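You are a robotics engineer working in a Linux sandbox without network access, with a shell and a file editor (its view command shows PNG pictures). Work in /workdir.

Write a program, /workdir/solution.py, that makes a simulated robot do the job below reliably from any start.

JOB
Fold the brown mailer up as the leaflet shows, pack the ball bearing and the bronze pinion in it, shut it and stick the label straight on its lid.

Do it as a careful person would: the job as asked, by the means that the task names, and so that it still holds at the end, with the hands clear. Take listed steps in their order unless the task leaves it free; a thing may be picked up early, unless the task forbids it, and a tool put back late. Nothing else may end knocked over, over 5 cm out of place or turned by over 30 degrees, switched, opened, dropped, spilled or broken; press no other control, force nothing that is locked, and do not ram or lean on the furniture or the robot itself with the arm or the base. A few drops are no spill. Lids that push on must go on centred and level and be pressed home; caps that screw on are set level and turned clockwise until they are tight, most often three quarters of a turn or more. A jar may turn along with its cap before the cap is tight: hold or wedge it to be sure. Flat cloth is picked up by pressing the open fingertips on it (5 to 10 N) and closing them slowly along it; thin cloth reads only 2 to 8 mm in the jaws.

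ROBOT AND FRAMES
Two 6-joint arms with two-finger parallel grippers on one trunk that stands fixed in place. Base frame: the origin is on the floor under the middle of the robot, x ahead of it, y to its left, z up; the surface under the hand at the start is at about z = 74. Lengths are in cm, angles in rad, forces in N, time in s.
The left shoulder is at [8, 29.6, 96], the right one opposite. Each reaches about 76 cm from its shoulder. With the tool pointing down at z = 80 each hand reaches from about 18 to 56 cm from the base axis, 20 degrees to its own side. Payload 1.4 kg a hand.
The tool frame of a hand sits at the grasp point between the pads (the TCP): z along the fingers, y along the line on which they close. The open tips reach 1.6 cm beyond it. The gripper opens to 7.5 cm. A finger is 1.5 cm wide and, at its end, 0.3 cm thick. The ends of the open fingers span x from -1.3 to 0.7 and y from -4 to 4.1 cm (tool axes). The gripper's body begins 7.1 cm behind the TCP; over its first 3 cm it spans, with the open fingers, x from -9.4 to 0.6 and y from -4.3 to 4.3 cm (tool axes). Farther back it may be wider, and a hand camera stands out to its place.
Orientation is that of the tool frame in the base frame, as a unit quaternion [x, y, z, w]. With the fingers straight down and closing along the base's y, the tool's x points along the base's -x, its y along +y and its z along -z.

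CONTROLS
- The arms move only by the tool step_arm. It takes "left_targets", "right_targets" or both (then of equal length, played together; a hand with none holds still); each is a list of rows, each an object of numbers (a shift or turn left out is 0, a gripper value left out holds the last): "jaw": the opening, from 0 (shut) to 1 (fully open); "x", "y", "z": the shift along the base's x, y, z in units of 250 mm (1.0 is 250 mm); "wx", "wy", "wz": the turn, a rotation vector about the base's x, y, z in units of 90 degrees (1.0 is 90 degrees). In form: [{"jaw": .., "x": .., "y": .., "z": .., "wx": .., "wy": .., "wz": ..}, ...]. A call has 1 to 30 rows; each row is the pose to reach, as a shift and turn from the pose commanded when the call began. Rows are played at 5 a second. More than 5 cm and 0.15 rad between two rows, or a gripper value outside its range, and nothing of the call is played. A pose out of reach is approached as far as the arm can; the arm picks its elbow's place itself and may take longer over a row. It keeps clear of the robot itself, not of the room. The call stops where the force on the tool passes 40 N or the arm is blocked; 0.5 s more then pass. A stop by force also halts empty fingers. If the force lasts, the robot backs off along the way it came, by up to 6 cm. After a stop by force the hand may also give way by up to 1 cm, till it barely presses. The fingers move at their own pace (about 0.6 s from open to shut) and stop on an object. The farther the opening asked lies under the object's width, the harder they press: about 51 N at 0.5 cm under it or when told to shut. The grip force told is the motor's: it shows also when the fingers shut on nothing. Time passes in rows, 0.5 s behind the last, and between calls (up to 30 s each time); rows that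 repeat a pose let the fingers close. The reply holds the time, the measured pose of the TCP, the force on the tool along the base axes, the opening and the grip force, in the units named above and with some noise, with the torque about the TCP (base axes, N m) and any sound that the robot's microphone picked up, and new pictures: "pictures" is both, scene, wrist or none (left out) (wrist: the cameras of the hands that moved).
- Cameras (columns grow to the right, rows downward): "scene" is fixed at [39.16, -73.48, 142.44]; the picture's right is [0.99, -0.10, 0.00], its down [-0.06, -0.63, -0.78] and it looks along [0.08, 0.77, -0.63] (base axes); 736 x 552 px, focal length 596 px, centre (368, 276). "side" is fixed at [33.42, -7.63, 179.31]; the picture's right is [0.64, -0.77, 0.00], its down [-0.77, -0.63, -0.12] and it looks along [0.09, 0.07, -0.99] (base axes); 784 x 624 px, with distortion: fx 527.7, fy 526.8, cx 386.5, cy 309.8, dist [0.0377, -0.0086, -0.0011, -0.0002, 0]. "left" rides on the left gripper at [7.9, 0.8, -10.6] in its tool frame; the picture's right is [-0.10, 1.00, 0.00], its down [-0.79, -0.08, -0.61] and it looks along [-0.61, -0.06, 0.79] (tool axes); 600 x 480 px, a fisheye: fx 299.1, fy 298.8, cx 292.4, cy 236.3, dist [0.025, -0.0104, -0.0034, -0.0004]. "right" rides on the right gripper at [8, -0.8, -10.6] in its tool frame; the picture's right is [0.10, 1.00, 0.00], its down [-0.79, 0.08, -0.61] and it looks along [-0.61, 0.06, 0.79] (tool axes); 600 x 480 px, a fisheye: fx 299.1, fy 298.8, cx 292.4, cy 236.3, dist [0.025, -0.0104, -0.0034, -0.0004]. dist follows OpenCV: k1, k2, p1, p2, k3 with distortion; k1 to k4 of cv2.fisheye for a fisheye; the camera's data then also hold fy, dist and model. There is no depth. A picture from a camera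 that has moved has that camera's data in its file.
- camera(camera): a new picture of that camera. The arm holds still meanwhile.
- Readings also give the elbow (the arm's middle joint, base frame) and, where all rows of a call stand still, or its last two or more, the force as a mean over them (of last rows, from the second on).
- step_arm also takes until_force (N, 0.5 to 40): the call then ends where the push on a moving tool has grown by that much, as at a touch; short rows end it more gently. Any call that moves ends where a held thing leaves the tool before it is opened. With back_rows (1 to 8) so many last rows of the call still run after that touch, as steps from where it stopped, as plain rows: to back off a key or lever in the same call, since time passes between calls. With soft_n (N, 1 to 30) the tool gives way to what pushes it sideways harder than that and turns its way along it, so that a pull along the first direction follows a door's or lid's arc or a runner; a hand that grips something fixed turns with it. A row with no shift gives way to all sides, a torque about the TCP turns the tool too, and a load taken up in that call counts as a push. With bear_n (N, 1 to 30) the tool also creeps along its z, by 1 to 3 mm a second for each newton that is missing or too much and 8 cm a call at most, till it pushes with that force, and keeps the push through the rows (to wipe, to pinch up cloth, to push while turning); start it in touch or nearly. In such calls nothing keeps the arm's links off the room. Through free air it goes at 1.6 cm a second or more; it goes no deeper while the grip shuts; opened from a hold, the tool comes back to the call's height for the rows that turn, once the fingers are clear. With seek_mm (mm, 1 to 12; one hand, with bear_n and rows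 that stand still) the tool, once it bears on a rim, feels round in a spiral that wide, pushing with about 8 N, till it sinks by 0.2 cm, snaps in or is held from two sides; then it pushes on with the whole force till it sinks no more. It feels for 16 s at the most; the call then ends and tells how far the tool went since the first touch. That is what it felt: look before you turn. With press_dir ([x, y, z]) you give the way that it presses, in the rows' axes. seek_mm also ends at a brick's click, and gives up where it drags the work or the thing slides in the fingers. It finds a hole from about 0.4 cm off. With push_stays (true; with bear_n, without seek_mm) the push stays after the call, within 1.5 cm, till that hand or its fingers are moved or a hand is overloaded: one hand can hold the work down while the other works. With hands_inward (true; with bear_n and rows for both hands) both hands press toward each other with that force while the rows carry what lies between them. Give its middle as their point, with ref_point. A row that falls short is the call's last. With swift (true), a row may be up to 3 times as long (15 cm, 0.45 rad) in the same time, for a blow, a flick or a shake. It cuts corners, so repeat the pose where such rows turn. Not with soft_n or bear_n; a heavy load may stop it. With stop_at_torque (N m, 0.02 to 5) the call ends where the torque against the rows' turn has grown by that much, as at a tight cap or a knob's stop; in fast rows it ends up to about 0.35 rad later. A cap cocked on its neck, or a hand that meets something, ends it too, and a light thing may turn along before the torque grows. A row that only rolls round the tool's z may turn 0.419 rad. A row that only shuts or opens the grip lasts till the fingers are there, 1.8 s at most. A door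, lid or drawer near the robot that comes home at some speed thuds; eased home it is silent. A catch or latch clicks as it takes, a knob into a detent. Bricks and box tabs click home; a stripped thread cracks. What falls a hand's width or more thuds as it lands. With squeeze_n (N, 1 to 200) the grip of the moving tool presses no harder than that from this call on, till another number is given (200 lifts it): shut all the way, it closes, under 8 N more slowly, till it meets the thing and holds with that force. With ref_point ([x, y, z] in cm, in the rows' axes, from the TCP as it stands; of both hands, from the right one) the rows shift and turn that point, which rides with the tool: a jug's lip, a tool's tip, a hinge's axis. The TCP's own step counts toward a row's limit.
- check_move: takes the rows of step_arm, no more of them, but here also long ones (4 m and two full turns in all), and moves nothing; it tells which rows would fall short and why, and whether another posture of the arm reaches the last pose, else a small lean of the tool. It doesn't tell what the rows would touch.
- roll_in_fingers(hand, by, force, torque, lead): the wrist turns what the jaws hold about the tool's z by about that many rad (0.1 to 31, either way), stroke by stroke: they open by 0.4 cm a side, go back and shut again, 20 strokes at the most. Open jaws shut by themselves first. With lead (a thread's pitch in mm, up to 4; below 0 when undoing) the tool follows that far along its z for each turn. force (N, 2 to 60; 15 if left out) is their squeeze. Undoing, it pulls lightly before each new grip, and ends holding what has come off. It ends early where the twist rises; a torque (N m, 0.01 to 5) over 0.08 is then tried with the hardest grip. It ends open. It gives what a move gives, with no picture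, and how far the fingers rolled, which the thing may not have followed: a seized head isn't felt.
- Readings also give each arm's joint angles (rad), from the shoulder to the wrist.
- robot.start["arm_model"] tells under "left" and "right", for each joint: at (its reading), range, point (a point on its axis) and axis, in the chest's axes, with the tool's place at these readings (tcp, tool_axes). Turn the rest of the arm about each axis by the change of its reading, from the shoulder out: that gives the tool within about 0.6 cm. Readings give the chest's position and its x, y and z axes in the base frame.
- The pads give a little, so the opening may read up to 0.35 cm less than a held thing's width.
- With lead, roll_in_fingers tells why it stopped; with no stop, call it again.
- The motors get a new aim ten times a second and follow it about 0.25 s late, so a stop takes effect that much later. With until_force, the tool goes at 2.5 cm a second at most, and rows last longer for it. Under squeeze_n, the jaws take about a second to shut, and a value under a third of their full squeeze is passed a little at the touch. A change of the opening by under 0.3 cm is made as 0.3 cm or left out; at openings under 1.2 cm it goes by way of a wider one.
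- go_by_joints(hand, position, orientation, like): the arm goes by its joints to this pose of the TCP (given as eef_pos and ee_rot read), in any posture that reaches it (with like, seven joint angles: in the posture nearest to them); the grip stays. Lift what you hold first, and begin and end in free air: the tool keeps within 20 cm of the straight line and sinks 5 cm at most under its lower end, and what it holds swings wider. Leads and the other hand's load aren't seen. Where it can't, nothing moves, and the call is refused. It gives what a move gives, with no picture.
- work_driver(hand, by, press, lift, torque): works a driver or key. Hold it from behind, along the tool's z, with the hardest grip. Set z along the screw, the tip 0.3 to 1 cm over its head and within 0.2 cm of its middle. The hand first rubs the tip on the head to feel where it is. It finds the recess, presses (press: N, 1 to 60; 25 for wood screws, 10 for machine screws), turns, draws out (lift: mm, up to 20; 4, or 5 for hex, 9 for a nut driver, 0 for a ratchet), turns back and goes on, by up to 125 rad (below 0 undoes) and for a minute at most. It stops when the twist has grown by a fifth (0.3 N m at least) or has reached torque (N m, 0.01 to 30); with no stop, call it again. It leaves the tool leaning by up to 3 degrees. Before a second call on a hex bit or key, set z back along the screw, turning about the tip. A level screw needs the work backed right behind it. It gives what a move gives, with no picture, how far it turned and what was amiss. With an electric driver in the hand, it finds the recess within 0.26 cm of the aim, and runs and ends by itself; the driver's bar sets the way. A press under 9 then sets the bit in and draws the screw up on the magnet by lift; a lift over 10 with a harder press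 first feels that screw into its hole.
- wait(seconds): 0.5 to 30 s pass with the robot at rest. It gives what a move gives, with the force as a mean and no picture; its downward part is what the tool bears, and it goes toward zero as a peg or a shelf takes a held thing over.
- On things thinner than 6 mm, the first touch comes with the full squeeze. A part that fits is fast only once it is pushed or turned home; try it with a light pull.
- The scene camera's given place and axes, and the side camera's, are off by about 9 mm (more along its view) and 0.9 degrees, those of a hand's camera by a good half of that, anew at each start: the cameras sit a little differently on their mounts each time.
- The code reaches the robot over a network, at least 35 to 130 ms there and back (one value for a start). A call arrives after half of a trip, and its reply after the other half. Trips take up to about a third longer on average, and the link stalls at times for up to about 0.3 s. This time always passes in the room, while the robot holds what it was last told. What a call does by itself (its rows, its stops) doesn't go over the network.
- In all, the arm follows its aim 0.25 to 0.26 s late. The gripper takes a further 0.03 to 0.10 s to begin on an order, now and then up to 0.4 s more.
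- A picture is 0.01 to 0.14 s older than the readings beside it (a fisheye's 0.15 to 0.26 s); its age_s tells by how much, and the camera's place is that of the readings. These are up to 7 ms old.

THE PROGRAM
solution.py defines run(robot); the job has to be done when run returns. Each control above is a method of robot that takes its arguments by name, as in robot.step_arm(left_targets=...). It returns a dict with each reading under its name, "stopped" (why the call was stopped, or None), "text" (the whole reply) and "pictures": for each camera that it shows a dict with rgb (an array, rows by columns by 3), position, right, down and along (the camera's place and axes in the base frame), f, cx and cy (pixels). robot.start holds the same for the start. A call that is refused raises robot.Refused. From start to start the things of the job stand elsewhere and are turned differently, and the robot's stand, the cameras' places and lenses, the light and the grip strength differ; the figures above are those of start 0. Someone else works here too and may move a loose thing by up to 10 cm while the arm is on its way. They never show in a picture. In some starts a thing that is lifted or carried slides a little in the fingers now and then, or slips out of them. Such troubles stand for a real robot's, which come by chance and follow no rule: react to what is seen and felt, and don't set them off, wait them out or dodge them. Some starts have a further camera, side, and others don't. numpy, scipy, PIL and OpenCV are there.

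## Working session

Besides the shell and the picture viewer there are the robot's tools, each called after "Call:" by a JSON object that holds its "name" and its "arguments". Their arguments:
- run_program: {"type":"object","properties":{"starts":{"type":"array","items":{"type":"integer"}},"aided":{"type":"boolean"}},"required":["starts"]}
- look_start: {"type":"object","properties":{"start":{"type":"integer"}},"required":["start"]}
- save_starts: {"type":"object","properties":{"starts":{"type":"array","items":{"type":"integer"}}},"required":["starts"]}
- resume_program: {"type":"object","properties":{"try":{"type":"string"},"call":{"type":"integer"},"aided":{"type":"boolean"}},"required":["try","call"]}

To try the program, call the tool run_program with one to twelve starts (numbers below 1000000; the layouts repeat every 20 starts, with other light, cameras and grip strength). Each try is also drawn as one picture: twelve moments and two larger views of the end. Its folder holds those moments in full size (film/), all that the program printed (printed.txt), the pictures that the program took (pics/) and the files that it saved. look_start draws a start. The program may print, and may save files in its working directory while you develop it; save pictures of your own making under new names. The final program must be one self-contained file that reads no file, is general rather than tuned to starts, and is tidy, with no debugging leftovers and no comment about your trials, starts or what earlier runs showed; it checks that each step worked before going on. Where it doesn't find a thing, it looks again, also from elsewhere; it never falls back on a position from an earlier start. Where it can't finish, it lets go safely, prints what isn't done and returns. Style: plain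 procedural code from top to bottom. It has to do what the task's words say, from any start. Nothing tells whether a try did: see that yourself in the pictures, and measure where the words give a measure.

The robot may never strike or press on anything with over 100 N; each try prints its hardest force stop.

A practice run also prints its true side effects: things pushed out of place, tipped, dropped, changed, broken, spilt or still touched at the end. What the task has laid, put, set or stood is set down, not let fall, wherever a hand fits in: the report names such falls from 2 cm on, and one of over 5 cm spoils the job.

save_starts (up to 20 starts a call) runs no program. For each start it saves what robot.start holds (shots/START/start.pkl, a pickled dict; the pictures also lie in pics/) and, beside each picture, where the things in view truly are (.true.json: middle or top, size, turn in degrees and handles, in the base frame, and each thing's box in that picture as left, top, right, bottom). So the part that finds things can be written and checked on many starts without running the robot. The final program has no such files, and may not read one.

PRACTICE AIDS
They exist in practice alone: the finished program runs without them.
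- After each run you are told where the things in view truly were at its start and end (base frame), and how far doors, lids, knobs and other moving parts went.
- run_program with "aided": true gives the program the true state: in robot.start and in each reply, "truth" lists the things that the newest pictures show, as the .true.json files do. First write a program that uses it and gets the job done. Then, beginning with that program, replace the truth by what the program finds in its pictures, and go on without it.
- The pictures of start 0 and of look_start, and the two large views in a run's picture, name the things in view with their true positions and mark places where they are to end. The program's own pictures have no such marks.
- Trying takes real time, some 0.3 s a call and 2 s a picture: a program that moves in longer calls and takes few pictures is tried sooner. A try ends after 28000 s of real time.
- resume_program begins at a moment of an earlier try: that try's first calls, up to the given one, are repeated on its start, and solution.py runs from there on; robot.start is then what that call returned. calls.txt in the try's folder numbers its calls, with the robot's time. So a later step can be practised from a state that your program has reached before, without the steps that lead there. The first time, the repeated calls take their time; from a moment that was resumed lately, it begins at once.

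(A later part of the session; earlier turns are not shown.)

```bash
cd /workdir/my; cat p3.py
```

```text
# ---------------------------------------------------------------- folding

PRESSER = aimed(-90, 38, -90)
FRONT_GRIP = astride(87, 38)
EAR_GRIP = aimed(0, 32)
WALL_GRIP = aimed(0, 25)
EARS = np.array([0.7, 9, 1.3])
WALL = np.array([-1, 9, 2.5])


def down(force):
    return np.array([0, 0, -force])


def both(path, **options):
    move(path(1), path(-1), **options)


def touch(k, point, R, force):
    """A hand's way gently down onto a surface, to press on it there."""
    return ([spot(k, np.add(point, (0, 0, up)), R) for up in (2.4, 0.9, 0.4, 0.2)]
            + [spot(k, point, R, force=down(share)) for share in (1, 3, force)])


def parked(k):
    side = [[1, 0, 0], [0, k, 0], [0, 0, 1]]
    return goal(k, (35, 2 + 28 * k, TABLE + 20), side @ aimed(-20, 15) @ side, 1)


def survey():
    """Finds the blank and looks at it from the arms' working postures, to calibrate on it."""
    postures = [
        ((-2, 8, 16), aimed(-20, 20)), ((0, 9, 5), WALL_GRIP), ((2.5, 9, 6), aimed(0, 50)),
        ((6, 8, 13), aimed(-10, 65)), ((8, 8, 13), aimed(-50, 60)), ((4, 8, 12), aimed(-90, 58)),
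        ((-2, 14, 11), rx(-45) @ WALL_GRIP), ((0, 2, 8), aimed(-40, 25)), ((2, 8, 6), aimed(-40, 50, -45)),
        ((1.3, 1.5, 6), PRESSER), ((20, 7, 10), aimed(-76, 54, -75)), ((2, 2, 14), aimed(-118, 32, -78)),
        ((0, 9, 6), aimed(-75, 20, -75)), ((-2, 8, 14), aimed(-30, 20)), ((-6, 4, 7), FRONT_GRIP),
        ((-10, 4.5, 7), astride(60)), ((-3, 3, 9), astride(42, 35)), ((4, 3, 16), astride(108, 58)),
        ((6, 0, 19), astride(90, 38)), ((13, 0, 13), astride(12, 36)), ((0, 2, 10), astride(28)),
        ((6, 10, 12), rz(-50) @ astride(28)), ((6, 10, 12), rz(-50) @ astride(50)), ((-2, 8, 16), aimed(-20, 20))]
    names = [name for name in ('scene', 'side') if name in STATE['robot'].start['pictures']]
    STATE.update(box=WORKPLACE, cameras={}, folds={})
    both(parked)
    box = search([look(name) for name in names], WORKPLACE, {}, [(2.5, 8, 10, 8), (.8, 3, 3, 3), (.3, 2, 1, 2)])
    views = []
    for k in HAND:
        for point, R in postures:
            move(spot(k, point, R, 1), hold=1)
            views.append(look(k))
        move(parked(k))
    require(calibrate(views, [look(name) for name in names], box), 'the flat mailer is not to be made out')
    STATE['edge'] = table_edge(views)


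def drag_to_edge():
    """Slides the blank under two fingertips till its front wall overhangs the table's edge."""
    target, R, press = np.array([STATE['edge'] + 9.3, 4, 0]), aimed(-75, 20, -75), 9
    for _ in range(4):
        both(lambda k: spot(k, (0, 9, 5), R))
        locate()
        if np.all(np.abs(STATE['box'] - target) < [0.5, 1, 2.5]):
            return
        both(lambda k: [spot(k, (0, 9, 5), R)] + touch(k, (0, 9, 0), R, press), hold=1)
        starts = {k: spot(k, (0, 9, 0), R) for k in HAND}
        STATE['box'] = target

        def slide(k):
            end = spot(k, (0, 9, 0), R)
            way = end['tip'] - starts[k]['tip']
            force = 0.55 * press * way / np.linalg.norm(way) + down(press)
            return [goal(k, point['tip'], point['R'], force=force) for point in (starts[k], end)]

        both(slide, step=0.6, hold=1)
        both(lambda k: spot(k, (0, 9, 0), R))
    raise RuntimeError('the blank does not slide to the edge')


def let_up(u, v, height, R=PRESSER):
    return [spot(-1, (u, v, 0.3), R), spot(-1, (u, v, height), R)]


def under_front(u, z=-1.5):
    return spot(1, (u, 4.5, z), astride(60), 1, -1)


def get_under_front(u):
    """The right hand holds the blank down at u, and a left finger goes under its overhanging edge."""
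    move(under_front(-12.6, 8), [spot(-1, (u, 1.5, z), PRESSER) for z in (9, 2.5)])
    move(touch(-1, (u, 1.5, 0.1), PRESSER, 26))
    move([under_front(-12.6), under_front(-11.2)])


def crease_back():
    """Lifts the blank by its front edge against the held back wall, so that the lid stays off the table."""
    def lift(angle, effort=1):
        c, s = cs(angle)
        force = effort * np.interp(angle, [0, 8], [1.5, 2]) * np.array([s, 0, c]) + 1.3 * np.array([c, 0, -s])
        return spot(1, (5.9 - 17.7 * c, 4.5, 17.7 * s) + 2 * astride(60)[:, 2], astride(60), 1, -1, force)

    drag_to_edge()
    get_under_front(9.5)
    move([lift(angle) for angle in range(0, 56, 5)], hold=1)
    move([lift(angle, 0.3) for angle in range(50, -1, -5)] + [under_front(-11.4)], hold=1)
    move([under_front(-13), under_front(-13, 8)], let_up(9.5, 1.5, 9))
    confirm({'back': 15})


def fold_front():
    """Folds the front wall over flat, from where it springs back to upright."""
    def sweep(angle, effort=1):
        c, s = cs(angle)
        R = astride(np.interp(angle, [60, 120], [60, 80]), np.interp(angle, [20, 55], [0, 28]))
        push = np.interp(angle, [0, 10, 60, 120], [3, 5, 5.5, 4.5]) * np.array([s, 0, c])
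        inward = np.interp(angle, [0, 40, 90, 130, 180], [2, 0, 0, 2, 0]) * np.array([c, 0, -s])
        point = ((-5.9 - 6.1 * c, 4.5, 6.1 * s) + astride(60)[:, 2] * (1.8 - angle / 120) if angle < 60 else
                 (-5.9 - 4.8 * c - 0.3 * s, 4.5, 4.8 * s + 0.15 - 0.3 * c))
        return spot(1, point, R, 1, -1, effort * (push + inward))

    get_under_front(1.3)
    move([sweep(angle) for angle in range(0, 181, 5)])
    move(sweep(180, 3.5), hold=3)
    move([sweep(angle, 0) for angle in range(170, 69, -10)] + [spot(1, (-9, 4.5, 9), astride(85, 25))])
    move(spot(1, (-5, 12, 14), astride(80, 25)), let_up(1.3, 1.5, 10))
    STATE['folds'].update({'left front ear': -38, 'right front ear': -38})
    confirm({'front': 87})


def fold_back():
    """Raises the back wall by the lid and overbends it, while the right hand holds its side flap."""
    def sweep(angle, effort=1, radius=None, slide=0, offset=0):
        c, s = cs(angle)
        normal, outward = np.array([-s, 0, c]), np.array([c, 0, s])
        R = aimed(*blend(angle, [13, 45, 75, 100, 112, 148, 160],
                         [(-66, 56, -75), (-76, 54, -75), (-88, 44, -72), (-105, 34, -72), (-118, 32, -78),
                          (-125, 22, -80), (-120, 15, -80)]))
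        r, v, depth, gap = ((radius, np.interp(radius, [5, 15], [-2, 2]), 0, 0.4) if radius else
                            blend(angle, [75, 95, 120], [(19.3, 7.7, 2.2, .8), (18.5, 5, 0, .5), (15, 2, 0, .4)]))
        force = (normal - slide * outward) * effort * np.interp(angle, [10, 30, 130, 160], [10, 22, 28, 45]) / r
        return spot(1, (5.9, v, 0.15) + r * outward + depth * R[:, 2] - gap * normal + offset, R, force=force)

    holder = aimed(-25, 25, -25)
    move([spot(1, (-2, 14, 14), aimed(-40, 30, 20)), sweep(13, 0, offset=(0, 4, 5))],
         spot(-1, (1, 19, 9), holder))
    move(sweep(13, 0, offset=(0, 4, -1.4)), touch(-1, (1, 19, 0.1), holder, 25))
    move(sweep(13, 0, offset=(0, 0, -1.4)))
    move([sweep(angle) for angle in range(15, 121, 5)])
    move([sweep(122, 1, radius, 0.6) for radius in np.arange(14.5, 4.4, -1)], hold=1)
    move([sweep(angle, 1, 4.5) for angle in range(125, 163, 3)])
    move(sweep(164, 2.5, 4.5), hold=2)
    move([sweep(angle, 0.3, 4.5) for angle in range(155, 119, -5)]
         + [sweep(angle, 0, radius) for angle, radius in ((115, 8), (110, 12), (100, 16), (90, 18))]
         + [sweep(80, 0), sweep(75, 0), spot(1, (11, 12, 20), aimed(-80, 35, -70))])
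    move(let_up(1, 19, 8, holder))
    STATE['folds'].update({'left back ear': -17, 'right back ear': -17})
    confirm({'back': 85})


def on_front(k, z=3, jaw=0, force=0):
    return spot(k, (-6.1, 4, z), FRONT_GRIP, jaw, force=down(force))


def hold_front(k):
    move([spot(k, (-4, 14, 13), aimed(-10, 20, 50), 0.6), on_front(k, 9, 0.6), on_front(k, 3, 0.6)])
    move(on_front(k), hold=4)
    move(on_front(k, force=12))
    require(0.08 < reading(k, 'width') < 0.45, 'the front wall is not in the jaws')


def release_front(k):
    move(on_front(k))
    move(on_front(k, 3, 0.5), hold=3)
    move([spot(k, (-6.1, 7.5, 8.5), FRONT_GRIP, 0.5), spot(k, (-4, 16, 14), FRONT_GRIP, 0.5)])


def fold_back_ear(k):
    def sweep(angle, effort=1):
        c, s = cs(angle)
        R = aimed(*blend(angle, [-30, 0, 30, 55, 80, 105, 135, 163],
                         [(-110, 35, -85), (-88, 42, -70), (-70, 50, -60), (-55, 50, -55), (-40, 50, -45),
                          (-25, 50, -30), (-25, 50, -30), (-12, 48, -25)]))
        force = np.array([-c, -s, 0]) * effort * np.interp(angle, [-30, 30, 160], [0, 1.2, 2])
        return spot(k, (6.05 - 4.4 * s + 0.5 * c, 9 + 4.4 * c + 0.5 * s, 1.6), R, force=force)

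    move([spot(k, point, aimed(-105, 30, -85)) for point in ((11, 16, 12), (11.5, 13, 1.6))])
    move([sweep(angle) for angle in range(-30, 61, 10)])
    move([sweep(angle) for angle in (*range(70, 161, 10), 164)], hold=1)
    move([sweep(angle, 0) for angle in range(150, 59, -15)] + [spot(k, (1, 14, 9), aimed(-40, 35, -20))])


def fold_front_ear(k):
    """One finger sweeps the ear round, and then the jaws squeeze it flat on the front wall."""
    R = astride(88, 35)

    def sweep(u, v, force=(0, 0, 0)):
        return spot(k, (u, v, 3.2), R, max(0, u + 7) / 7.5, 1, force)

    move([spot(k, (-10.5, 10, 9), R), sweep(-10.5, 10)])
    move([sweep(-9, 11, (1, 1, 0)), sweep(-7, 12, (1.5, 0, 0)), sweep(-5, 12, (1.5, 0, 0)),
          sweep(-3.3, 11.3, (1, -1, 0)), sweep(-2.7, 9.5, (0, -1.5, 0)), sweep(-2.7, 6, (-0.5, -1.5, 0))],
         step=0.7, hold=1)
    move([sweep(-4.5, 6), spot(k, (-5.55, 6, 3.2), R, 0.19)], step=0.5, hold=3)
    move([sweep(-4.5, 6), sweep(-2.7, 6), sweep(-2.7, 9), sweep(-2.7, 11)], step=1, hold=1)
    move([spot(k, (-2.7, 11, 9), R, 0.55, 1), spot(k, (-4, 16, 14), FRONT_GRIP, 0.6)])


def fold_ears(k):
    """Folds in both ears of one side while the other hand holds the front wall."""
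    hold_front(-k)
    fold_back_ear(k)
    fold_front_ear(k)
    release_front(-k)
    STATE['folds']['back'] = 71
    confirm({f'{HAND[k]} back ear': 87, f'{HAND[k]} front ear': 87})


def hold_ears():
    """The right hand turns the back wall upright by its ear and then grips both ears together."""
    def on_ear(angle, jaw=0, effort=0, above=0):
        point = ry(90 - angle) @ [-3, 0, 3.3 + above] + [5.9, 9.1, 0.15]
        return spot(-1, point, aimed(0, angle - 42), jaw, 0, down(2 * effort), (0, -28 * effort, 0))

    angle = min(STATE['angles']['back'], 86)
    hold_front(1)
    move([spot(-1, (-1, 11, 11), aimed(0, 30), 0.5), on_ear(angle, 0.5, above=4), on_ear(angle, 0.5)])
    move(on_ear(angle), hold=4, squeeze_n=200)
    move([on_ear(angle + 2, 0, 1), on_ear(94, 0, 1)], step=0.3, hold=2)
    move(on_ear(87))
    move(on_ear(87, 0.3), hold=2)
    move(spot(-1, EARS, EAR_GRIP, 0.3))
    move(spot(-1, EARS, EAR_GRIP), hold=5)
    release_front(1)
    require(0.08 < reading(-1, 'width') < 0.8, 'the ears are not in the jaws')
    locate({'back': 83})
    require(STATE['angles']['back'] > 81, 'the back wall does not stand upright')


def leaning(lean):
    return rx(-lean) @ WALL_GRIP


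def wall_place(k):
    return np.array([STATE['edge'] + 10.2, 7 - 3.5 * k, 0])


def raise_wall(k, held, grip):
    """The far hand holds the box and tips it, and a fingertip goes under a side wall and raises it."""
    def rise(angle):
        c, s = cs(angle)
        r, depth, gap = blend(angle, [45, 75], [(12.7, 2, 0.9), (11, 0, 0.45)])
        normal = np.array([0, -s, c])
        point = -1.5, 9.33 + r * c, 0.4 + r * s
        return spot(k, point + depth * leaning(45)[:, 2] - gap * normal, leaning(45),
                    force=normal * np.interp(angle, [0, 90], [8, 19]) / r)

    move(spot(-k, held + [0, 0, 1], grip))
    STATE['box'] = wall_place(k)
    move([spot(k, (-1.5, 24, 12), leaning(30)), spot(k, (-1.5, 25, 1.2), leaning(45))],
         spot(-k, held + [0, 0, 1.3], rx(-6) @ grip))
    move(spot(k, (-1.5, 20.3, 1), leaning(45)))
    move([rise(angle) for angle in (12, 15, 20)], spot(-k, held + [0, 0, 0.9], grip))
    move([rise(angle) for angle in range(25, 91, 5)], hold=1)
    move(spot(-k, held + [0, 0, 0.2], grip), hold=1)
    confirm({f'{HAND[k]} outer wall': 88})


def roll_wall(k):
    """One finger rolls the raised wall over the ears, and the jaws squeeze it."""
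    def roll(angle):
        (c, s), (half_c, half_s) = cs(angle), cs(angle / 2)
        point = np.array([-1.5, 9.33 - 0.67 * half_s - 4.5 * s + 0.25 * c, 6.25 + 0.67 * half_c + 4.5 * c + 0.25 * s])
        lean = np.interp(angle, [0, 60, 110, 155], [45, 30, 22, 7])
        width = (np.interp(angle, [70, 100], [10.6, 9.5]) - point[1]) / cs(lean)[0]
        force = blend(angle, range(0, 181, 30), [(0, -3, 0), (0, -3, -1.7), (0, -2.2, -3.2), (0, -1.5, -4),
                                                 (0, -2, -3.3), (0, -3, -2), (0, -3, 0)])
        return spot(k, point, leaning(lean), max(0, width) / 7.5, -1, force)

    STATE['box'] = wall_place(k)
    move([roll(angle) for angle in range(0, 91, 6)], hold=1)
    move([roll(angle) for angle in range(95, 156, 5)], hold=1)
    STATE['sounds'] = ''
    move(spot(k, (-1.5, 7.9, 0.5), leaning(4), 0.42, force=down(5)), step=0.5, hold=2)
    move(spot(k, (-1.5, 8.6, 0.5), WALL_GRIP, force=down(1)), hold=4, squeeze_n=200)
    locate({f'{HAND[k]} {name}': angle for name, angle in (('outer wall', 90), ('wall top', 75), ('inner wall', 105))})


def latch_wall(k):
    """Presses the rolled wall down with the palm while the jaws hold it lightly, till its tabs click."""
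    R = aimed(0, 50)

    def palm(z, jaw, force):
        return spot(k, (4, 8.9, z), R, jaw, 0, down(force), np.cross(R @ [0.5, 0, -8.3], down(force)))

    move(spot(k, (-1.5, 8.9, 0.8), WALL_GRIP, 0.19), hold=2)
    move([spot(k, (0.5, 8.9, 2), aimed(0, 35), 0.19), palm(2.6, 0.19, 0), palm(2.1, 0.19, 1)], hold=1)
    for width in (0.9, 0.84, 0.96, 0.87):
        move(palm(2.1, width / 7.5, 1), hold=3)
        for force in (6, 11, 16, 21):
            move(palm(1.7, width / 7.5, force), hold=1)
        move(palm(1.7, 0.19, force), hold=3)
        move(palm(2.1, 0.19, 1))
        if STATE['sounds'].count('click') >= 2:
            break
    move(palm(2.6, 0.25, 0))
    require('click' in STATE['sounds'], 'the tabs do not click')
    folds = {'wall top': 90, 'inner wall': 89, 'front ear': 90, 'back ear': 90}
    locate({'back': 88, 'front': 88, **{f'{HAND[k]} {name}': angle for name, angle in folds.items()}})


def above_wall(k):
    return [spot(k, (-1, 9, 9), WALL_GRIP, 0.3), spot(k, (-3, 16, 13), WALL_GRIP, 0.3)]


def grip_wall(k):
    move(spot(k, WALL, WALL_GRIP, 0.3))
    move(spot(k, WALL, WALL_GRIP), hold=4, squeeze_n=200)
    require(0.6 < reading(k, 'width') < 1.1, 'the side wall is not in the jaws')


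def raise_left_wall():
    hold_ears()
    raise_wall(1, EARS, EAR_GRIP)


def fold_left_wall():
    roll_wall(1)
    latch_wall(1)
    move(spot(1, WALL, WALL_GRIP, 0.3), spot(-1, EARS, EAR_GRIP, 0.3), hold=3)
    both(above_wall)
    locate()


def raise_right_wall():
    move(above_wall(1)[::-1])
    grip_wall(1)
    locate()
    raise_wall(-1, WALL, WALL_GRIP)


def fold_right_wall():
    """Rolls and latches the wall, then carries the box from the table's edge to where it is packed."""
    roll_wall(-1)
    latch_wall(-1)
    grip_wall(-1)
    lifted = WALL + [0, 0, 0.7]
    both(lambda k: spot(k, lifted, WALL_GRIP))
    STATE['box'] = PACKING_PLACE
    both(lambda k: [spot(k, lifted, WALL_GRIP), spot(k, WALL, WALL_GRIP, force=down(1))], step=1.5, hold=1)
    both(lambda k: spot(k, WALL, WALL_GRIP, 0.3), hold=2)
    both(lambda k: above_wall(k)[:1] + [spot(k, (-6, 20, 15), WALL_GRIP, 1)])
    locate()
```

```bash
cd /workdir/my; cat p4.py p4b.py p5.py
```

```text
# ---------------------------------------------------------------- packing and shutting

def find_part(name):
    """Looks for a part in the box, on its board, and then round about."""
    over_box = in_box((-5, 0, 13))
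    for point in (over_box, (44, 34, 89), (40, 24, 89), (48, 38, 89), (36, 38, 89), (48, 26, 89)):
        move([spot(1, (-5, 19, 13), aimed(0, 5), 1)] * bool((point[1] > 20) != (tip_now(1)[0][1] > 20))
             + [goal(1, point, aimed(0, 5), 1)], hold=1)
        centre = see_part(name, look(1), np.add(point, (4, 0, 0)), 14)
        if centre is not None:
            return centre
    raise RuntimeError(f'the {name} is not to be seen')


def holds(name):
    return abs(reading(1, 'width') - PARTS[name]['diameter']) < 0.6


def take_part(name, centre, tilt):
    """Looks at a part once more from close by and, if it still lies there, grips and lifts it."""
    R = aimed(np.degrees(np.arctan2(centre[1] - 29.6, centre[0] - 8)), tilt)
    move([goal(1, centre + [0, 0, 9], R, 1), goal(1, centre + [0, 0, 4], R, 1)], hold=1)
    seen = see_part(name, look(1), centre, 2)
    if seen is not None:
        grasp = seen - [0, 0, 0.4]
        move([goal(1, grasp + [0, 0, 3], R, 1), goal(1, grasp, R, 1)], step=1, hold=1)
        move(goal(1, grasp, R), hold=3, squeeze_n=200)
        move(goal(1, grasp + [0, 0, 2.5], R, 1 - holds(name), -down(PARTS[name]['weight'])))
    return holds(name)


def put_part(name, u, v, tilt):
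    """Carries a part low over the table, lifts it over the wall and sets it on the box's floor."""
    R, force, jaw = aimed(0, tilt), -down(PARTS[name]['weight']), (PARTS[name]['diameter'] + 0.6) / 7.5
    for point in ((u - 1.5, 19, 4.5), (u - 1.5, 17, 8.5), (u - 1, v, 8.5)):
        move(spot(1, point, R, force=force))
        if not holds(name):
            return
    move([spot(1, (u, v, 1.5), R, force=force), spot(1, (u, v, 0.7), R, force=down(2))], step=1, hold=1)
    move(spot(1, (u, v, 0.7), R, jaw), hold=3)
    move([spot(1, (u - 0.3, 0.8 * v, 4), R, jaw), spot(1, (u - 1.5, 0.8 * v, 9), R, jaw)], step=2)


def pack(name, u, v, tilt):
    for _ in range(6):
        centre = find_part(name)
        locate()
        if np.all(np.abs(rz(-STATE['box'][2]) @ (centre - in_box((0, 0, 0)))) < [5, 8, 3]):
            return
        if take_part(name, centre, tilt):
            put_part(name, u, v, tilt)
        move(goal(1, [*tip_now(1)[0][:2], TABLE + 11], tip_now(1)[1], 1))
    raise RuntimeError(f'the {name} does not get into the box')


def by_wing(k, v, ahead, angle, **more):
    """A way point half way up the open lid, so far ahead of it, with the jaws set for a wing at this angle."""
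    return spot(k, (6.11 - ahead, v, 12.4), aimed(angle - 90, 58 + angle / 11), **more)


def crease_wings():
    """Both hands pinch the lid's wings and turn them forward."""
    def pinch(k, angle, radius, jaw=0, twist=0):
        c, s = cs(angle)
        return by_wing(k, 8.23 + radius * c, radius * s, angle, jaw=jaw, torque=(0, 0, twist))

    both(lambda k: [spot(k, (0, 20, 17), aimed(-45, 40), 0.5), pinch(k, 0, 8, 0.5), pinch(k, 0, 2, 0.5)])
    both(lambda k: pinch(k, 0, 2), hold=4, squeeze_n=200)
    both(lambda k: [pinch(k, angle, 2, 0, min(angle, 15)) for angle in range(10, 91, 10)], hold=2)
    both(lambda k: [pinch(k, angle, 2) for angle in range(80, 39, -10)] + [pinch(k, 40, 2, 0.3)], hold=2)
    both(lambda k: [pinch(k, 40, 7, 0.3), pinch(k, 0, 7)])
    STATE['folds']['lid'] = 0
    confirm({'left wing': 42, 'right wing': 42})


def fold_wings():
    """A finger of each hand sweeps a wing round, and then the jaws squeeze it flat on the lid."""
    def sweep(k, angle, effort=1):
        c, s = cs(angle)
        r = np.interp(angle, [90, 150], [3.4, 2.6])
        ahead = r * s - 0.3 * c
        force = np.array([-max(c, 0), -s, 0]) * effort * np.interp(angle, [45, 95], [0, 11]) / r
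        return by_wing(k, 8.23 + r * c + 0.3 * s, ahead, 0, jaw=max(0, ahead + 0.8) / 7.5, finger=-1, force=force)

    both(lambda k: [by_wing(k, 15.2, 0, 0)] + [sweep(k, angle) for angle in range(0, 91, 10)], hold=1)
    both(lambda k: [sweep(k, angle) for angle in range(100, 141, 10)], hold=1)
    both(lambda k: [sweep(k, 155, 0.5), by_wing(k, 5.63, 0.3, 0, jaw=0.07)], hold=4)
    both(lambda k: [sweep(k, angle, 0) for angle in range(150, 69, -20)], hold=1)
    both(lambda k: [by_wing(k, 15, 3, 0, jaw=0.55, finger=-1), spot(k, (2, 20, 18), aimed(-45, 40))])
    confirm({'left wing': 93, 'right wing': 93})


def on_tuck(opening, bend, radius, v, outside):
    """A point by the tuck flap, with the lid open and the flap bent by these angles."""
    (lid_c, lid_s), (c, s) = cs(opening), cs(opening - bend)
    return np.array([5.9 - 11.44 * lid_c - radius * c + outside * s, v, 6.2 + 11.44 * lid_s + radius * s + outside * c])


def fold_tuck():
    """The right hand bends the tuck flap while it leans the lid back; the left holds the box down."""
    def pinch(opening, bend, jaw=0, effort=0, radius=2):
        c, s = cs(opening)
        return spot(-1, on_tuck(opening, bend, radius, 0, 0), astride(opening - bend, 36), jaw, 0,
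                    3.2 * effort * np.array([s, 0, c]), (0, -20 * effort, 0))

    def holder(point, force=0):
        return spot(1, point, astride(65, 52), force=down(force))

    move([spot(-1, (2, 16, 24), astride(80, 45), 0.5), spot(-1, on_tuck(91, 0, 4, 11, 0), astride(91, 50), 0.5),
          spot(-1, on_tuck(91, 0, 2.5, 4, 0), astride(91, 45), 0.5), pinch(91, 0, 0.5)],
         [holder((-3, 14, 12)), holder((-2.5, 7.3, 8)), holder((-2.5, 7.3, 5.9))])
    move(pinch(91, 0), holder((-2.5, 7.3, 5.9), 15), hold=5)
    require(0.08 < reading(-1, 'width') < 0.45, 'the tuck flap is not in the jaws')
    move([pinch(91 + 59 * part, 142 * part, 0, min(1, 8 * part)) for part in np.linspace(0.05, 1, 20)], hold=2)
    move([pinch(150 - 65 * part, 142 - 67 * part, 0, 1 - 1.3 * part) for part in np.linspace(0.1, 1, 10)], hold=1)
    move(pinch(88, 74, 0.35), hold=2)
    move([pinch(88, 74, 0.35, 0, 7), spot(-1, (-4, 16, 20), astride(50, 45))],
         [holder((-2.5, 7.3, 5.9)), holder((-3, 12, 10))])
    STATE['folds']['lid'] = -8
    confirm({'tuck': 73})


def close_lid():
    """The left jaws straddle the lid's corner, keep the flap bent, guide it in and press the lid home."""
    def straddle(opening, bend, gap=0, force=(0, 0, 0)):
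        pitch = min(opening, 88) + 22
        across, normal = (np.array([s, 0, c]) for c, s in (cs(pitch), cs(opening)))
        point = on_tuck(opening, bend, 3.7, 3, 0.14)
        width = (0.14 + gap - (point - on_tuck(opening, 0, 0, 3, 0)) @ normal) / (across @ normal)
        return spot(1, point + across * width / 2, astride(pitch, np.interp(pitch, [60, 110], [35, 58])),
                    min(1, width / 7.5), 0, force)

    def bending(bend):
        opening = np.interp(bend, [85, 124], [rest, 88])
        c, s = cs(opening - bend)
        force = np.interp(bend, [72, 142], [0, 19]) * np.interp(bend, [100, 124], [1, 0.3]) / 3.7
        return straddle(opening, bend, np.interp(bend, [80, 124], [2, 0]), -force * np.array([s, 0, c]))

    def lowering(opening):
        c, s = cs(opening)
        return straddle(opening, 124, 0, np.interp(opening, [40, 80], [0.5, 2]) * np.array([c, 0, -s])
                        - np.interp(opening, [70, 88], [1.75, 0]) * np.array([s, 0, c]))

    def pressing(opening, force, width=6.5, pitch=88):
        return spot(1, on_tuck(opening, 0, -3.4, 3, 0.14), astride(pitch, 35), width / 7.5, 1, down(force))

    rest = np.clip(180 - STATE['angles']['back'] - STATE['angles']['lid'], 85, 105)
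    move([spot(1, (-2, 16, 21), astride(90, 55), 0.7), straddle(rest, 45, 2.5), straddle(rest, 60, 2.2)])
    move([bending(bend) for bend in range(70, 125, 6)], hold=2)
    move([lowering(opening) for opening in range(84, 17, -4)], hold=1)
    move([pressing(19, 3, 3.6, 55), pressing(17, 3, 4, 65), pressing(15, 3, 4.8, 75), pressing(13, 3, 6.5, 86)], hold=1)
    move([pressing(opening, 4) for opening in (10, 7, 4, 0)], hold=1)
    move(pressing(0, 10), hold=2)
    move([pressing(5, 0), pressing(20, 0)])
    move([spot(1, point, astride(85, 35), 0.9) for point in ((-4, 8, 16), (-4, 16, 18))])
    confirm({'lid': 91})
    STATE['folds']['tuck'] = 88


# ---------------------------------------------------------------- labelling

LID = 6.2
LABEL_PLACE = np.array([-0.3, -2.1, LID])


def turn_box(target):
    """Slides the shut box to a new pose, clamped between the two hands."""
    R = aimed(-40, 35, -40)

    def clamp(k, v, z=2.5, force=0):
        return spot(k, (0, v, z), R, force=(0, -force, 0))

    both(lambda k: [clamp(k, 15, 12), clamp(k, 11.5), clamp(k, 9.6), clamp(k, 9.6, force=4)], step=2, hold=1)
    start, paths = STATE['box'], {1: [], -1: []}
    for part in np.linspace(0.1, 1, 10):
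        STATE['box'] = start + (target - start) * part
        for k in HAND:
            paths[k].append(clamp(k, 9.6, force=4))
    both(paths.get, hold=1)
    both(lambda k: [clamp(k, 9.6), clamp(k, 11.5), clamp(k, 15, 12)], step=2)
    locate()


def over_feeder():
    """Looks for the label from above its feeder, and then from round about."""
    for point in ((45, -30, 92), (44, -24, 93), (42, -37, 93), (38, -30, 95)):
        move(goal(-1, point, aimed(0, 5), 1), hold=1)
        found = see_label(look(-1), (point[0] + 2, point[1], 0), FEEDER, 12)
        if found:
            return found
    raise RuntimeError('the label is not to be seen')


def peel_label():
    """Pinches the label's free end between level jaws and draws it up off the feeder."""
    move(spot(-1, (-3, 22, 17), WALL_GRIP, 1))
    centre, heading = over_feeder()
    STATE['roll'] = 90 if heading > 3 else -90
    if STATE['roll'] > 0:
        move(spot(-1, (-3, 22, 17), WALL_GRIP))
        turn_box(np.array([43.5, 1, 22]))
        move(spot(-1, (-3, 22, 17), WALL_GRIP, 1))
        centre, heading = over_feeder()

    def at(ahead, up, jaw=0):
        return goal(-1, centre + rz(heading) @ [ahead, 0, up], aimed(heading, 47, STATE['roll']), jaw)

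    move([at(-4, 9, 0.3), at(-5, 3, 0.3)], hold=1)
    centre, heading = see_label(look(-1), (*centre[:2], heading), FEEDER, 2)
    move([at(-4.8, 0, 0.3), at(-2.6, 0, 0.3)], step=1, hold=1)
    move(at(-2.6, 0), hold=4)
    move([at(-2.4, 1.5), at(-1.8, 3)], step=0.5, hold=1)
    move([at(-0.5, 5), at(0, 9)], step=0.7, hold=1)


def stick_label():
    """Lays the label's far end on the lid, holds it with the left fingertips, lets go and presses it on."""
    def at(ahead, up, jaw=0, pitch=28):
        azimuth = STATE['box'][2] - held[2]
        tip = in_box(LABEL_PLACE + [ahead, 0, up]) - rz(azimuth) @ [*held[:2], 0]
        return goal(-1, tip, aimed(azimuth, 90 - pitch, STATE['roll']), jaw)

    def dab(ahead, left=0, up=0.2, force=0):
        return spot(1, LABEL_PLACE + [ahead, left, up], astride(95, 55), force=down(force))

    lookout, held = spot(1, (4, 3, 16), aimed(-75, 15), 1), np.array([2.6, 0, 0])
    move([at(0.6, 10), at(0.4, 5.5)], lookout, hold=1)
    azimuth = STATE['box'][2]
    locate()
    held = label_in_hand(azimuth, 28)
    require(held is not None, 'the label is not in the jaws')
    move([at(0.8, 4.5), at(0.8, 3.2), at(0.3, 2), at(0, 0.7)], step=0.6, hold=1)
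    move([spot(1, point, astride(95, 55)) for point in ((5, 8, 15), (4, 4, 10))] + [dab(2.8, 0, 1.4), dab(2.8, force=6)],
         hold=2)
    move(at(0, 0.7, 0.15), hold=3)
    move([at(-1.4, 0.8, 0.15), at(-3.9, 1, 0.15), at(-4.4, 4, 0.15, 32)], step=0.6)
    move(dab(2.8, 0, 1.4), goal(-1, in_box((-6, -20, 17)), aimed(STATE['box'][2], 40, STATE['roll']), 0.3))
    for left in (0, 1.9, -1.9):
        for ahead in (2.9, 1, -1, -2.9):
            move([dab(ahead, left, 1.4), dab(ahead, left, force=6), dab(ahead, left, force=6), dab(ahead, left, 1.4)])
    move([spot(1, (0, 6, 13), astride(95, 55)), lookout], hold=1)
    locate()
    found = see_label(STATE['views'][-2], (*in_box(LABEL_PLACE)[:2], STATE['box'][2]), TABLE + LID, 3)
    move(parked(1))
    require(found and abs(found[1] - STATE['box'][2]) < 6, 'the label does not lie straight on the lid')
# ---------------------------------------------------------------- the job

WORKPLACE = np.array([40, 2, 0.0])
PACKING_PLACE = np.array([41, 3.5, 0.0])
# What each step does, how often it is tried, and its function with its arguments.
STEPS = [
    ('find the mailer', 3, survey),
    ('crease the back wall', 3, crease_back),
    ('fold the front wall', 3, fold_front),
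    ('fold the back wall', 3, fold_back),
    ('fold the left ears', 3, fold_ears, 1),
    ('fold the right ears', 3, fold_ears, -1),
    ('raise the left wall', 4, raise_left_wall),
    ('fold the left wall', 1, fold_left_wall),
    ('raise the right wall', 3, raise_right_wall),
    ('fold the right wall', 1, fold_right_wall),
    ('pack the ball bearing', 2, pack, 'ball bearing', 1.9, 2.3, 42),
    ('pack the bronze pinion', 2, pack, 'bronze pinion', -1.6, -2.3, 23),
    ('crease the wings', 3, crease_wings),
    ('fold the wings', 3, fold_wings),
    ('fold the tuck flap', 3, fold_tuck),
    ('shut the lid', 3, close_lid),
    ('peel the label', 3, peel_label),
    ('stick the label on', 1, stick_label)]


def let_go():
    """Each hand sets down what it carries, opens a little, draws back along its fingers and parks."""
    for k in HAND:
        tip, R = tip_now(k)
        if reading(k, 'width') > 3 and reading(k, 'grip_force') > 10:
            move(goal(k, [*tip[:2], TABLE + 0.4], R), step=1, until_force=10)
            tip, R = tip_now(k)
        jaw = min(1, reading(k, 'width') / 7.5 + 0.15)
        move(goal(k, tip, R, jaw), hold=3, squeeze_n=200)
        clear = tip - 5 * R[:, 2] + [0, 0, 2]
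        move([goal(k, point, R, jaw) for point in (clear, [*clear[:2], max(clear[2], TABLE + 13)])] + [parked(k)])


def attempt(step, *arguments):
    """Runs a step; returns what went wrong, or None."""
    try:
        step(*arguments)
    except (RuntimeError, STATE['robot'].Refused) as trouble:
        return str(trouble)
    return None


def prepare(robot):
    STATE.update(robot=robot, reply=robot.start, sounds='')
    for k in HAND:
        load_arm(robot.start, k)


def run(robot):
    prepare(robot)
    for index, (name, tries, *step) in enumerate(STEPS):
        for _ in range(tries):
            trouble = attempt(*step)
            if not trouble:
                break
            print(f'Could not {name}: {trouble}.')
            attempt(let_go)
            if index:
                attempt(locate)
        else:
            print('Not done:', ', '.join(left[0] for left in STEPS[index:]))
            return
```

```bash
cd /workdir/my; cat dev.py mk.py show.sh ed.py dryall.sh; cat dry2.py
```

```text
# ================================================================ development harness
import pickle, time, os
np.set_printoptions(precision=1, suppress=True, linewidth=200)
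DEV = dict(calls=0, truth={}, log=[], gauge=np.zeros(3), stage=0)
SHORT = {'front wall': 'front', 'back wall': 'back', 'tuck flap': 'tuck', 'left lid wing': 'left wing', 'right lid wing': 'right wing'}
def abbr(n): return ''.join(w[0] for w in n.split()) if ' ' in n else n[:2].upper()
class Spy:
    def __init__(s, r): s.r = r; s.start = r.start; s.Refused = r.Refused; s.note(r.start)
    def note(s, r):
        for t in r.get('truth', []): DEV['truth'][t['name']] = t
    def __getattr__(s, n):
        def f(**k):
            DEV['calls'] += 1
            if n == 'step_arm' and FILM and FILM[0] <= DEV['stage'] <= FILM[1]: k['pictures'] = FILM[3] if len(FILM) > 3 else 'scene'
            r = getattr(s.r, n)(**k); s.note(r)
            if n == 'step_arm':
                odd = [f'{a}: {v}'[:260] for a, v in r.items() if isinstance(v, str) and a != 'text' and 'stop' not in a[:4] or a == 'stopped' and v]
                line = f"{DEV['calls']} " + ' '.join(f"{h[0]} F{np.array(r[h + '_force']).round().astype(int)} w{r[h + '_width']} g{r[h + '_grip_force']:.0f}" for h in HAND.values() if h + '_targets' in k) + ' '.join([''] + odd)
                if 'pictures' in k:
                    STATE['reply'] = r; b = true_box()
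                    for kk, h in HAND.items():
                        if h + '_targets' in k:
                            p, R = tip_now(kk); line += f" {h[0]}tip{rz(-b[2]) @ (p - [b[0], b[1], TABLE])} z{(rz(-b[2]) @ R)[:, 2] * 57}".replace('. ', ' ')
                    line += ' ' + true_text()
                DEV['full'].write(line + '\n')
            return r
        return f
def true_box():
    m = DEV['truth'].get('brown mailer')
    return m and np.array([*m['centre'][:2], (m['yaw'] + 270) % 360 - 180.]) + DEV['gauge']
def true_folds(): return {SHORT.get(n[13:], n[13:]): t['now'] for n, t in DEV['truth'].items() if 'now' in t and SHORT.get(n[13:], n[13:]) in PANELS}
def true_text():
    if not DEV['truth']: return ''
    old = DEV.setdefault('shown', {}); new = {n: a for n, a in true_folds().items() if abs(a - old.get(n, 0)) > (.9 if FILM else 2)}; old.update(new)
    return f"{true_box()} t{DEV['truth']['brown mailer']['tilt']} " + ' '.join(f'{abbr(n)}={a:.0f}' for n, a in new.items())
def say(*a): print(*a, file=DEV['full']); DEV['full'].flush()
def record(kind, views, **more):
    DEV['log'].append(dict(kind=kind, stage=DEV['stage'], calls=DEV['calls'], truth=dict(DEV['truth']), gauge=DEV['gauge'], **more,
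        views=[{k: v for k, v in w.items() if k not in ('rgb', 'red', 'yellow', 'warm', 'table', 'card', 'trust')} for w in views]))
_make_view = make_view
def make_view(picture): return dict(_make_view(picture), jpg=cv2.imencode('.png', picture['rgb'])[1])
_look = look
def look(camera):
    v = _look(camera); DEV.setdefault('recent', []).append(v); del DEV['recent'][:-6]; return v
_calibrate = calibrate
def calibrate(*a):
    ok = _calibrate(*a)
    if DEV['truth']: DEV['gauge'] = np.zeros(3); DEV['gauge'] = STATE['box'] - true_box()
    say('calibrated', ok, STATE['box'], 'gauge', DEV['gauge'], list(STATE['cameras']), ARM[1]['errors'], ARM[-1]['errors']); return ok
_locate = locate
def locate(*a, **k):
    before = STATE['box']; DEV['recent'] = []
    try: return _locate(*a, **k)
    finally:
        record('box', DEV['recent'], before=before, folds=dict(STATE['folds']), box=STATE['box'])
        text = f"  @{DEV['calls']} box {STATE['box']} moved {STATE['box'] - before} n{STATE.get('matches', 0):.0f}"
        if DEV['truth']:
            error = STATE['box'] - true_box(); T = true_folds()
            text += f" ERR {error} " + true_text() + ' | ' + ' '.join(f'{abbr(n)}:{a:.0f}/{T.get(n, 0):.0f}' for n, a in STATE['angles'].items() if abs(a - T.get(n, 0)) > 4 and 'ear' not in n or (n, DEV['stage']) in (('back', 6), ('lid', 14), ('lid', 15)))
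            if CHEAT and np.abs(error[:2]).max() > .5: STATE['box'] = true_box(); text += ' CHEAT'
        else: text += ' '.join(f' {abbr(n)}:{a:.0f}' for n, a in STATE['angles'].items() if abs(a - STATE['folds'][n]) > 4)
        say(text)
def run(robot):
    DEV['full'] = open('full.txt', 'w'); spy = Spy(robot); marks = {}
    if RESUME:
        st = pickle.loads(RESUME); ARM.update(st['ARM']); STATE.update(st['STATE'], robot=spy, reply=robot.start); DEV.update(st['DEV'])
    else: prepare(spy)
    _steps = list(STEPS)
    def wrap(i, text, tries, step, *args):
        def f():
            if i < DEV['stage'] or i >= END: return
            DEV['stage'] = i; say('==', i, text, '@', DEV['calls'])
            marks[i if i not in marks else i + 100] = (DEV['calls'], pickle.dumps(dict(ARM=ARM, STATE={k: v for k, v in STATE.items() if k not in ('robot', 'reply', 'views')}, DEV={k: DEV[k] for k in ('calls', 'gauge', 'stage', 'truth')})))
            try: step(*args)
            except Exception as e: say('  FAILED', repr(e)); raise
        return text, tries, f
    STEPS[:] = [wrap(i, *s) for i, s in enumerate(_steps)]
    try: _run(spy)
    finally:
        STEPS[:] = _steps; say('END', true_text()); pickle.dump(marks, open('marks.pkl', 'wb')); pickle.dump(DEV['log'], open('log.pkl', 'wb'))
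_make_rows = make_rows
def make_rows(*a):
    rows, leads = _make_rows(*a)
    if FILM and FILM[0] <= DEV['stage'] <= FILM[1] and len(FILM) > 2 and len(leads) > FILM[2] + 2:
        n = sum(i <= leads[FILM[2] - 1] for i in leads); return {k: r[:n] for k, r in rows.items()}, leads[:n]
    return rows, leads
"""mk.py [RUNDIR STAGE] [NAME=VALUE...] -> solution.py with harness;  mk.py final -> plain"""
import sys,glob,pickle
sys.path.insert(0,'/workdir/my'); from parts import source
a=[x for x in sys.argv[1:] if '=' not in x]; opts=[x for x in sys.argv[1:] if '=' in x]; s=source()
if a!=['final']:
    res=None
    if a:
        d=glob.glob(f'/workdir/runs/{a[0]}*')[0]; call,res=pickle.load(open(d+'/marks.pkl','rb'))[int(a[1])]; print('resume',d.split('/')[-1],'call',call)
    s+='\n_run = run; _prepare = prepare; CHEAT = 0; FILM = None; END = 99\n'+''.join(o+'\n' for o in opts)+'RESUME = %r\n'%res+open('/workdir/my/dev.py').read().replace('    else: prepare(spy)\n','    else: _prepare(spy)\n')+'def prepare(robot): pass\n'+open('/workdir/my/dev_extra.py').read()
open('/workdir/solution.py','w').write(s); compile(s,'solution.py','exec'); print(len(source().splitlines()),'lines')
#!/bin/sh
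# show.sh RUN [FROM TO [all]]
for d in /workdir/runs/$1; do echo "## $d" | sed 's/.*runs.//'
awk -v a=${2:-0} -v b=${3:-99} -v all=${4:-0} '/^==/{s=$2; r=0; if(s>=a&&s<=b&&all!="0")print; next} /reach/{if(r++>1)next} s>=a&&s<=b&&(all!="0"||/@|stopped|heard|reach|END|^ /){print s": "$0}' $d/full.txt | sed 's/ moved [^]]*\]//; s/ [lr][fb]e:[0-9]*\/[0-9]*//g; s/  */ /g; s/, approached as far as the arm can//' | cut -c1-170; done | head -150
def sub(f,a,b):
    s=open(f).read(); assert s.count(a)==1,(f,a,s.count(a)); open(f,'w').write(s.replace(a,b))
def cut(f,a,b,new):
    s=open(f).read(); i=s.index(a); j=s.index(b,i) if b else len(s); open(f,'w').write(s[:i]+new+s[j:])
seq 0 19 | xargs -P2 -I{} sh -c "python3 dry2.py {} \"$1\" 2>&1 | grep -v -E 'right table.*plate|^calls|peel the label right feeder 0.[3-9] [0-9]* f[mp]' | sed 's/^/{}: /'"
"""dry run of the assembled program; usage: dry2.py START [python statements]"""
import sys,pickle,json,glob,numpy as np
from scipy.spatial.transform import Rotation as Rot
sys.path.insert(0,'/workdir/my'); import kin,geo,srch
from parts import source
exec(source())
np.set_printoptions(precision=1,suppress=True,linewidth=200)
SH={'front':'F','back':'B','lid':'LID','tuck':'tuck'}
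for s in('left','right'):
    for n,c in(('front ear','fe'),('back ear','be'),('outer wall','o'),('wall top','t'),('inner wall','i'),('wing','w')): SH[f'{s} {n}']=s[0]+c
CUR=['']; WORST={}; ARMS_GAP=1.5
def warn(key,val,*more):
    k=(CUR[0],key)
    if k not in WORST or val<WORST[k][0]: WORST[k]=(round(float(val),1),*more)
class Fake:
    class Refused(Exception): pass
    def __init__(s,n):
        s.start=pickle.load(open(f'/workdir/shots/{n}/start.pkl','rb')); s.A=kin.load(s.start)
        s.T={t['name']:t for f in glob.glob(f'/workdir/shots/{n}/pics/*.true.json') for t in json.load(open(f))['things']}
        s.q={h:np.array(s.start[h+'_joint angles'])[kin.J] for h in s.A}; s.t=0; s.jaw={h:1 for h in s.A}
        f=s.T['label']; s.feeder=(f['centre']+rz(f['yaw']+90)@[4.45,0,-3.8],rz(f['yaw']+90))
    def reply(s):
        r=dict(s.start); r['pictures']={}; r['heard']='click, click'
        for h in s.A: r[h+'_joint angles']=list(np.insert(s.q[h],2,0))
        return r
    def step_arm(s,**k):
        s.t+=1; hs=[h for h in s.A if h+'_targets' in k]; P0={h:kin.fk(s.A[h],s.q[h]) for h in hs}; last={h:np.zeros(6) for h in hs}
        for i in range(len(k[hs[0]+'_targets'])):
            for h in hs:
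                row=k[h+'_targets'][i]; s.jaw[h]=row.get('jaw',s.jaw[h])
                x=np.array([row[a] for a in('x','y','z','wx','wy','wz')])*np.r_[[25]*3,[np.pi/2]*3]
                if np.linalg.norm(x[:3]-last[h][:3])>5 or (Rot.from_rotvec(x[3:])*Rot.from_rotvec(last[h][3:]).inv()).magnitude()>.15: warn('row too long',0,s.t)
                last[h]=x; s.q[h],e=kin.ik(s.A[h],P0[h][0]+x[:3],Rot.from_rotvec(x[3:]).as_matrix()@P0[h][1],s.q[h])
                if e>.3: warn(h+' range',-e,s.t,np.degrees(s.q[h]).round())
            if i%3 and i<len(k[hs[0]+'_targets'])-1: continue
            D={h:geo.parts(h,s.q[h],s.jaw[h],s.A[h]) for h in s.A}
            for h in hs:
                x=geo.platform(D[h])
                if x[0]<2.2: warn(h+' platform',x[0],s.t,x[1])
                for n,v in D[h].items():
                    if n not in('fm','fp') and v[v[:,0]>28,2].min(initial=99)<74.7: warn(h+' table',v[:,2].min()-74,s.t,n)
                    d=np.linalg.norm(np.maximum(abs((v-s.feeder[0])@s.feeder[1])-[6,6,3.75],0),axis=1).min()
                    if d<1.5: warn(h+' feeder',d,s.t,n,'row',i,kin.fk(s.A[h],s.q[h])[0],s.feeder[0])
            x=geo.between(D['left'],D['right'])
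            if x[0]<ARMS_GAP: warn('arms',x[0],s.t,*x[1:],s.jaw)
        return s.reply()
_inv=inverse
def inverse(model,tip,R,q):
    q,e=_inv(model,tip,R,q)
    if e>.1: warn('IK '+('l' if model is ARM[1]['real'] else 'r'),-e,robot.t+1,np.degrees(q).round())
    return q,e
def locate(folds=None): STATE['folds'].update(folds or {}); STATE['angles']=dict(STATE['folds'])
def look(c): return None
def search(*a): return None
def table_edge(v): return 28
def require(*a): pass
def calibrate(*a):
    m=robot.T['brown mailer']; STATE['box']=np.array([*m['centre'][:2],m['yaw']+90.]); return True
robot=Fake(int(sys.argv[1])); SKIP=()
exec(open('/workdir/my/dry_extra.py').read())
if len(sys.argv)>2: exec(sys.argv[2])
prepare(robot)
for i,(text,_,step,*args) in enumerate(STEPS):
    CUR[0]=f'{i} {text}'; step(*args)
for k,v in WORST.items(): print(*k,*v)
print('calls',robot.t)
```

```bash
cd /workdir/my; cat dev_extra.py; cat dry_extra.py; python3 mk.py; python3 dry2.py 11 "usecal(11)"
```

```text
_see_part = see_part
def see_part(name, view, *a):
    c = _see_part(name, view, *a); record('part', [view], name=name, args=a); t = DEV['truth'].get(name)
    say(f"  @{DEV['calls']} {name[:6]} {c} s{STATE['score']:.2f}", *(['true', np.array(t['centre']) + DEV['gauge'] * [1, 1, 0]] if t else [])); return c
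_see_label = see_label
def true_label():
    t = DEV['truth'].get('label'); return ['true', np.r_[np.array(t['centre']) + DEV['gauge'] * [1, 1, 0], t['yaw'] + 90 + DEV['gauge'][2]], 'tilt', t['tilt']] if t else []
def see_label(view, *a):
    c = _see_label(view, *a); record('label', [view], args=a)
    say(f"  @{DEV['calls']} label {c and np.r_[c[0], c[1]]} s{STATE['score']:.2f}", *true_label(), *(['inbox', rz(-STATE['box'][2]) @ (c[0] - in_box((0, 0, 0))), round(c[1] - STATE['box'][2], 1)] if c and a[1] < FEEDER else [])); return c
_label_in_hand = label_in_hand
def label_in_hand(*a):
    c = _label_in_hand(*a); record('held', STATE['views'], args=a, tip=tip_now(-1)[0]); say(f"  @{DEV['calls']} held {c} s{STATE['score']:.2f} tip {tip_now(-1)[0]} az {a[0]:.1f}", *true_label()); return c
_confirm = confirm
def confirm(folds):
    before = {n: STATE['folds'].get(n, 0) for n in folds}
    try: _confirm(folds)
    finally:
        if 'views' in STATE: say('  gains', *(f"{abbr(n)}{np.array([coverage({n: a}) - coverage({}) for a in np.linspace(before[n], folds[n], 5)[:-1]]).round().astype(int)}" for n in folds))
def find_label(*a): t=robot.T['label']; return np.array(t['centre']),t['yaw']+90
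def usecal(n):
    A=pickle.load(open(f'/workdir/my/cal_{n}.pkl','rb'))[0]; c=calibrate
    def cal(*a):
        for k in HAND: ARM[k].update(errors=A[k]['errors'],real=corrected(ARM[k]['nominal'],A[k]['errors']))
        return c(*a)
    globals().update(calibrate=cal,table_edge=lambda v:{2:27.35,7:27.2,16:27.6,11:28.75}[n])
def see_label(*a): return find_label()
PACKED=set()
def see_part(name,view,near,reach):
    c=in_box((0,0,1)) if name in PACKED else np.array(robot.T[name]['centre'])
    return c if np.abs(c-near)[:2].max()<reach else None
def holds(name): return tip_now(1)[0][2]>0
_put=put_part
def put_part(name,*a): PACKED.add(name); _put(name,*a)
def confirm(f): locate(f)
def label_in_hand(*a): return np.array([2.6,0,0])
STATE['views']=[0,0,0]
1342 lines
1 crease the back wall right table -7.3 58 plate
2 fold the front wall right table -4.6 64 plate
3 fold the back wall left table 0.5 77 plate
9 fold the right wall right table -1.2 165 plate
16 peel the label right feeder 0.4 235 fp row 6 [ 42.8 -30.8  81.9] [ 51.1 -29.1  77.7]
calls 258
```

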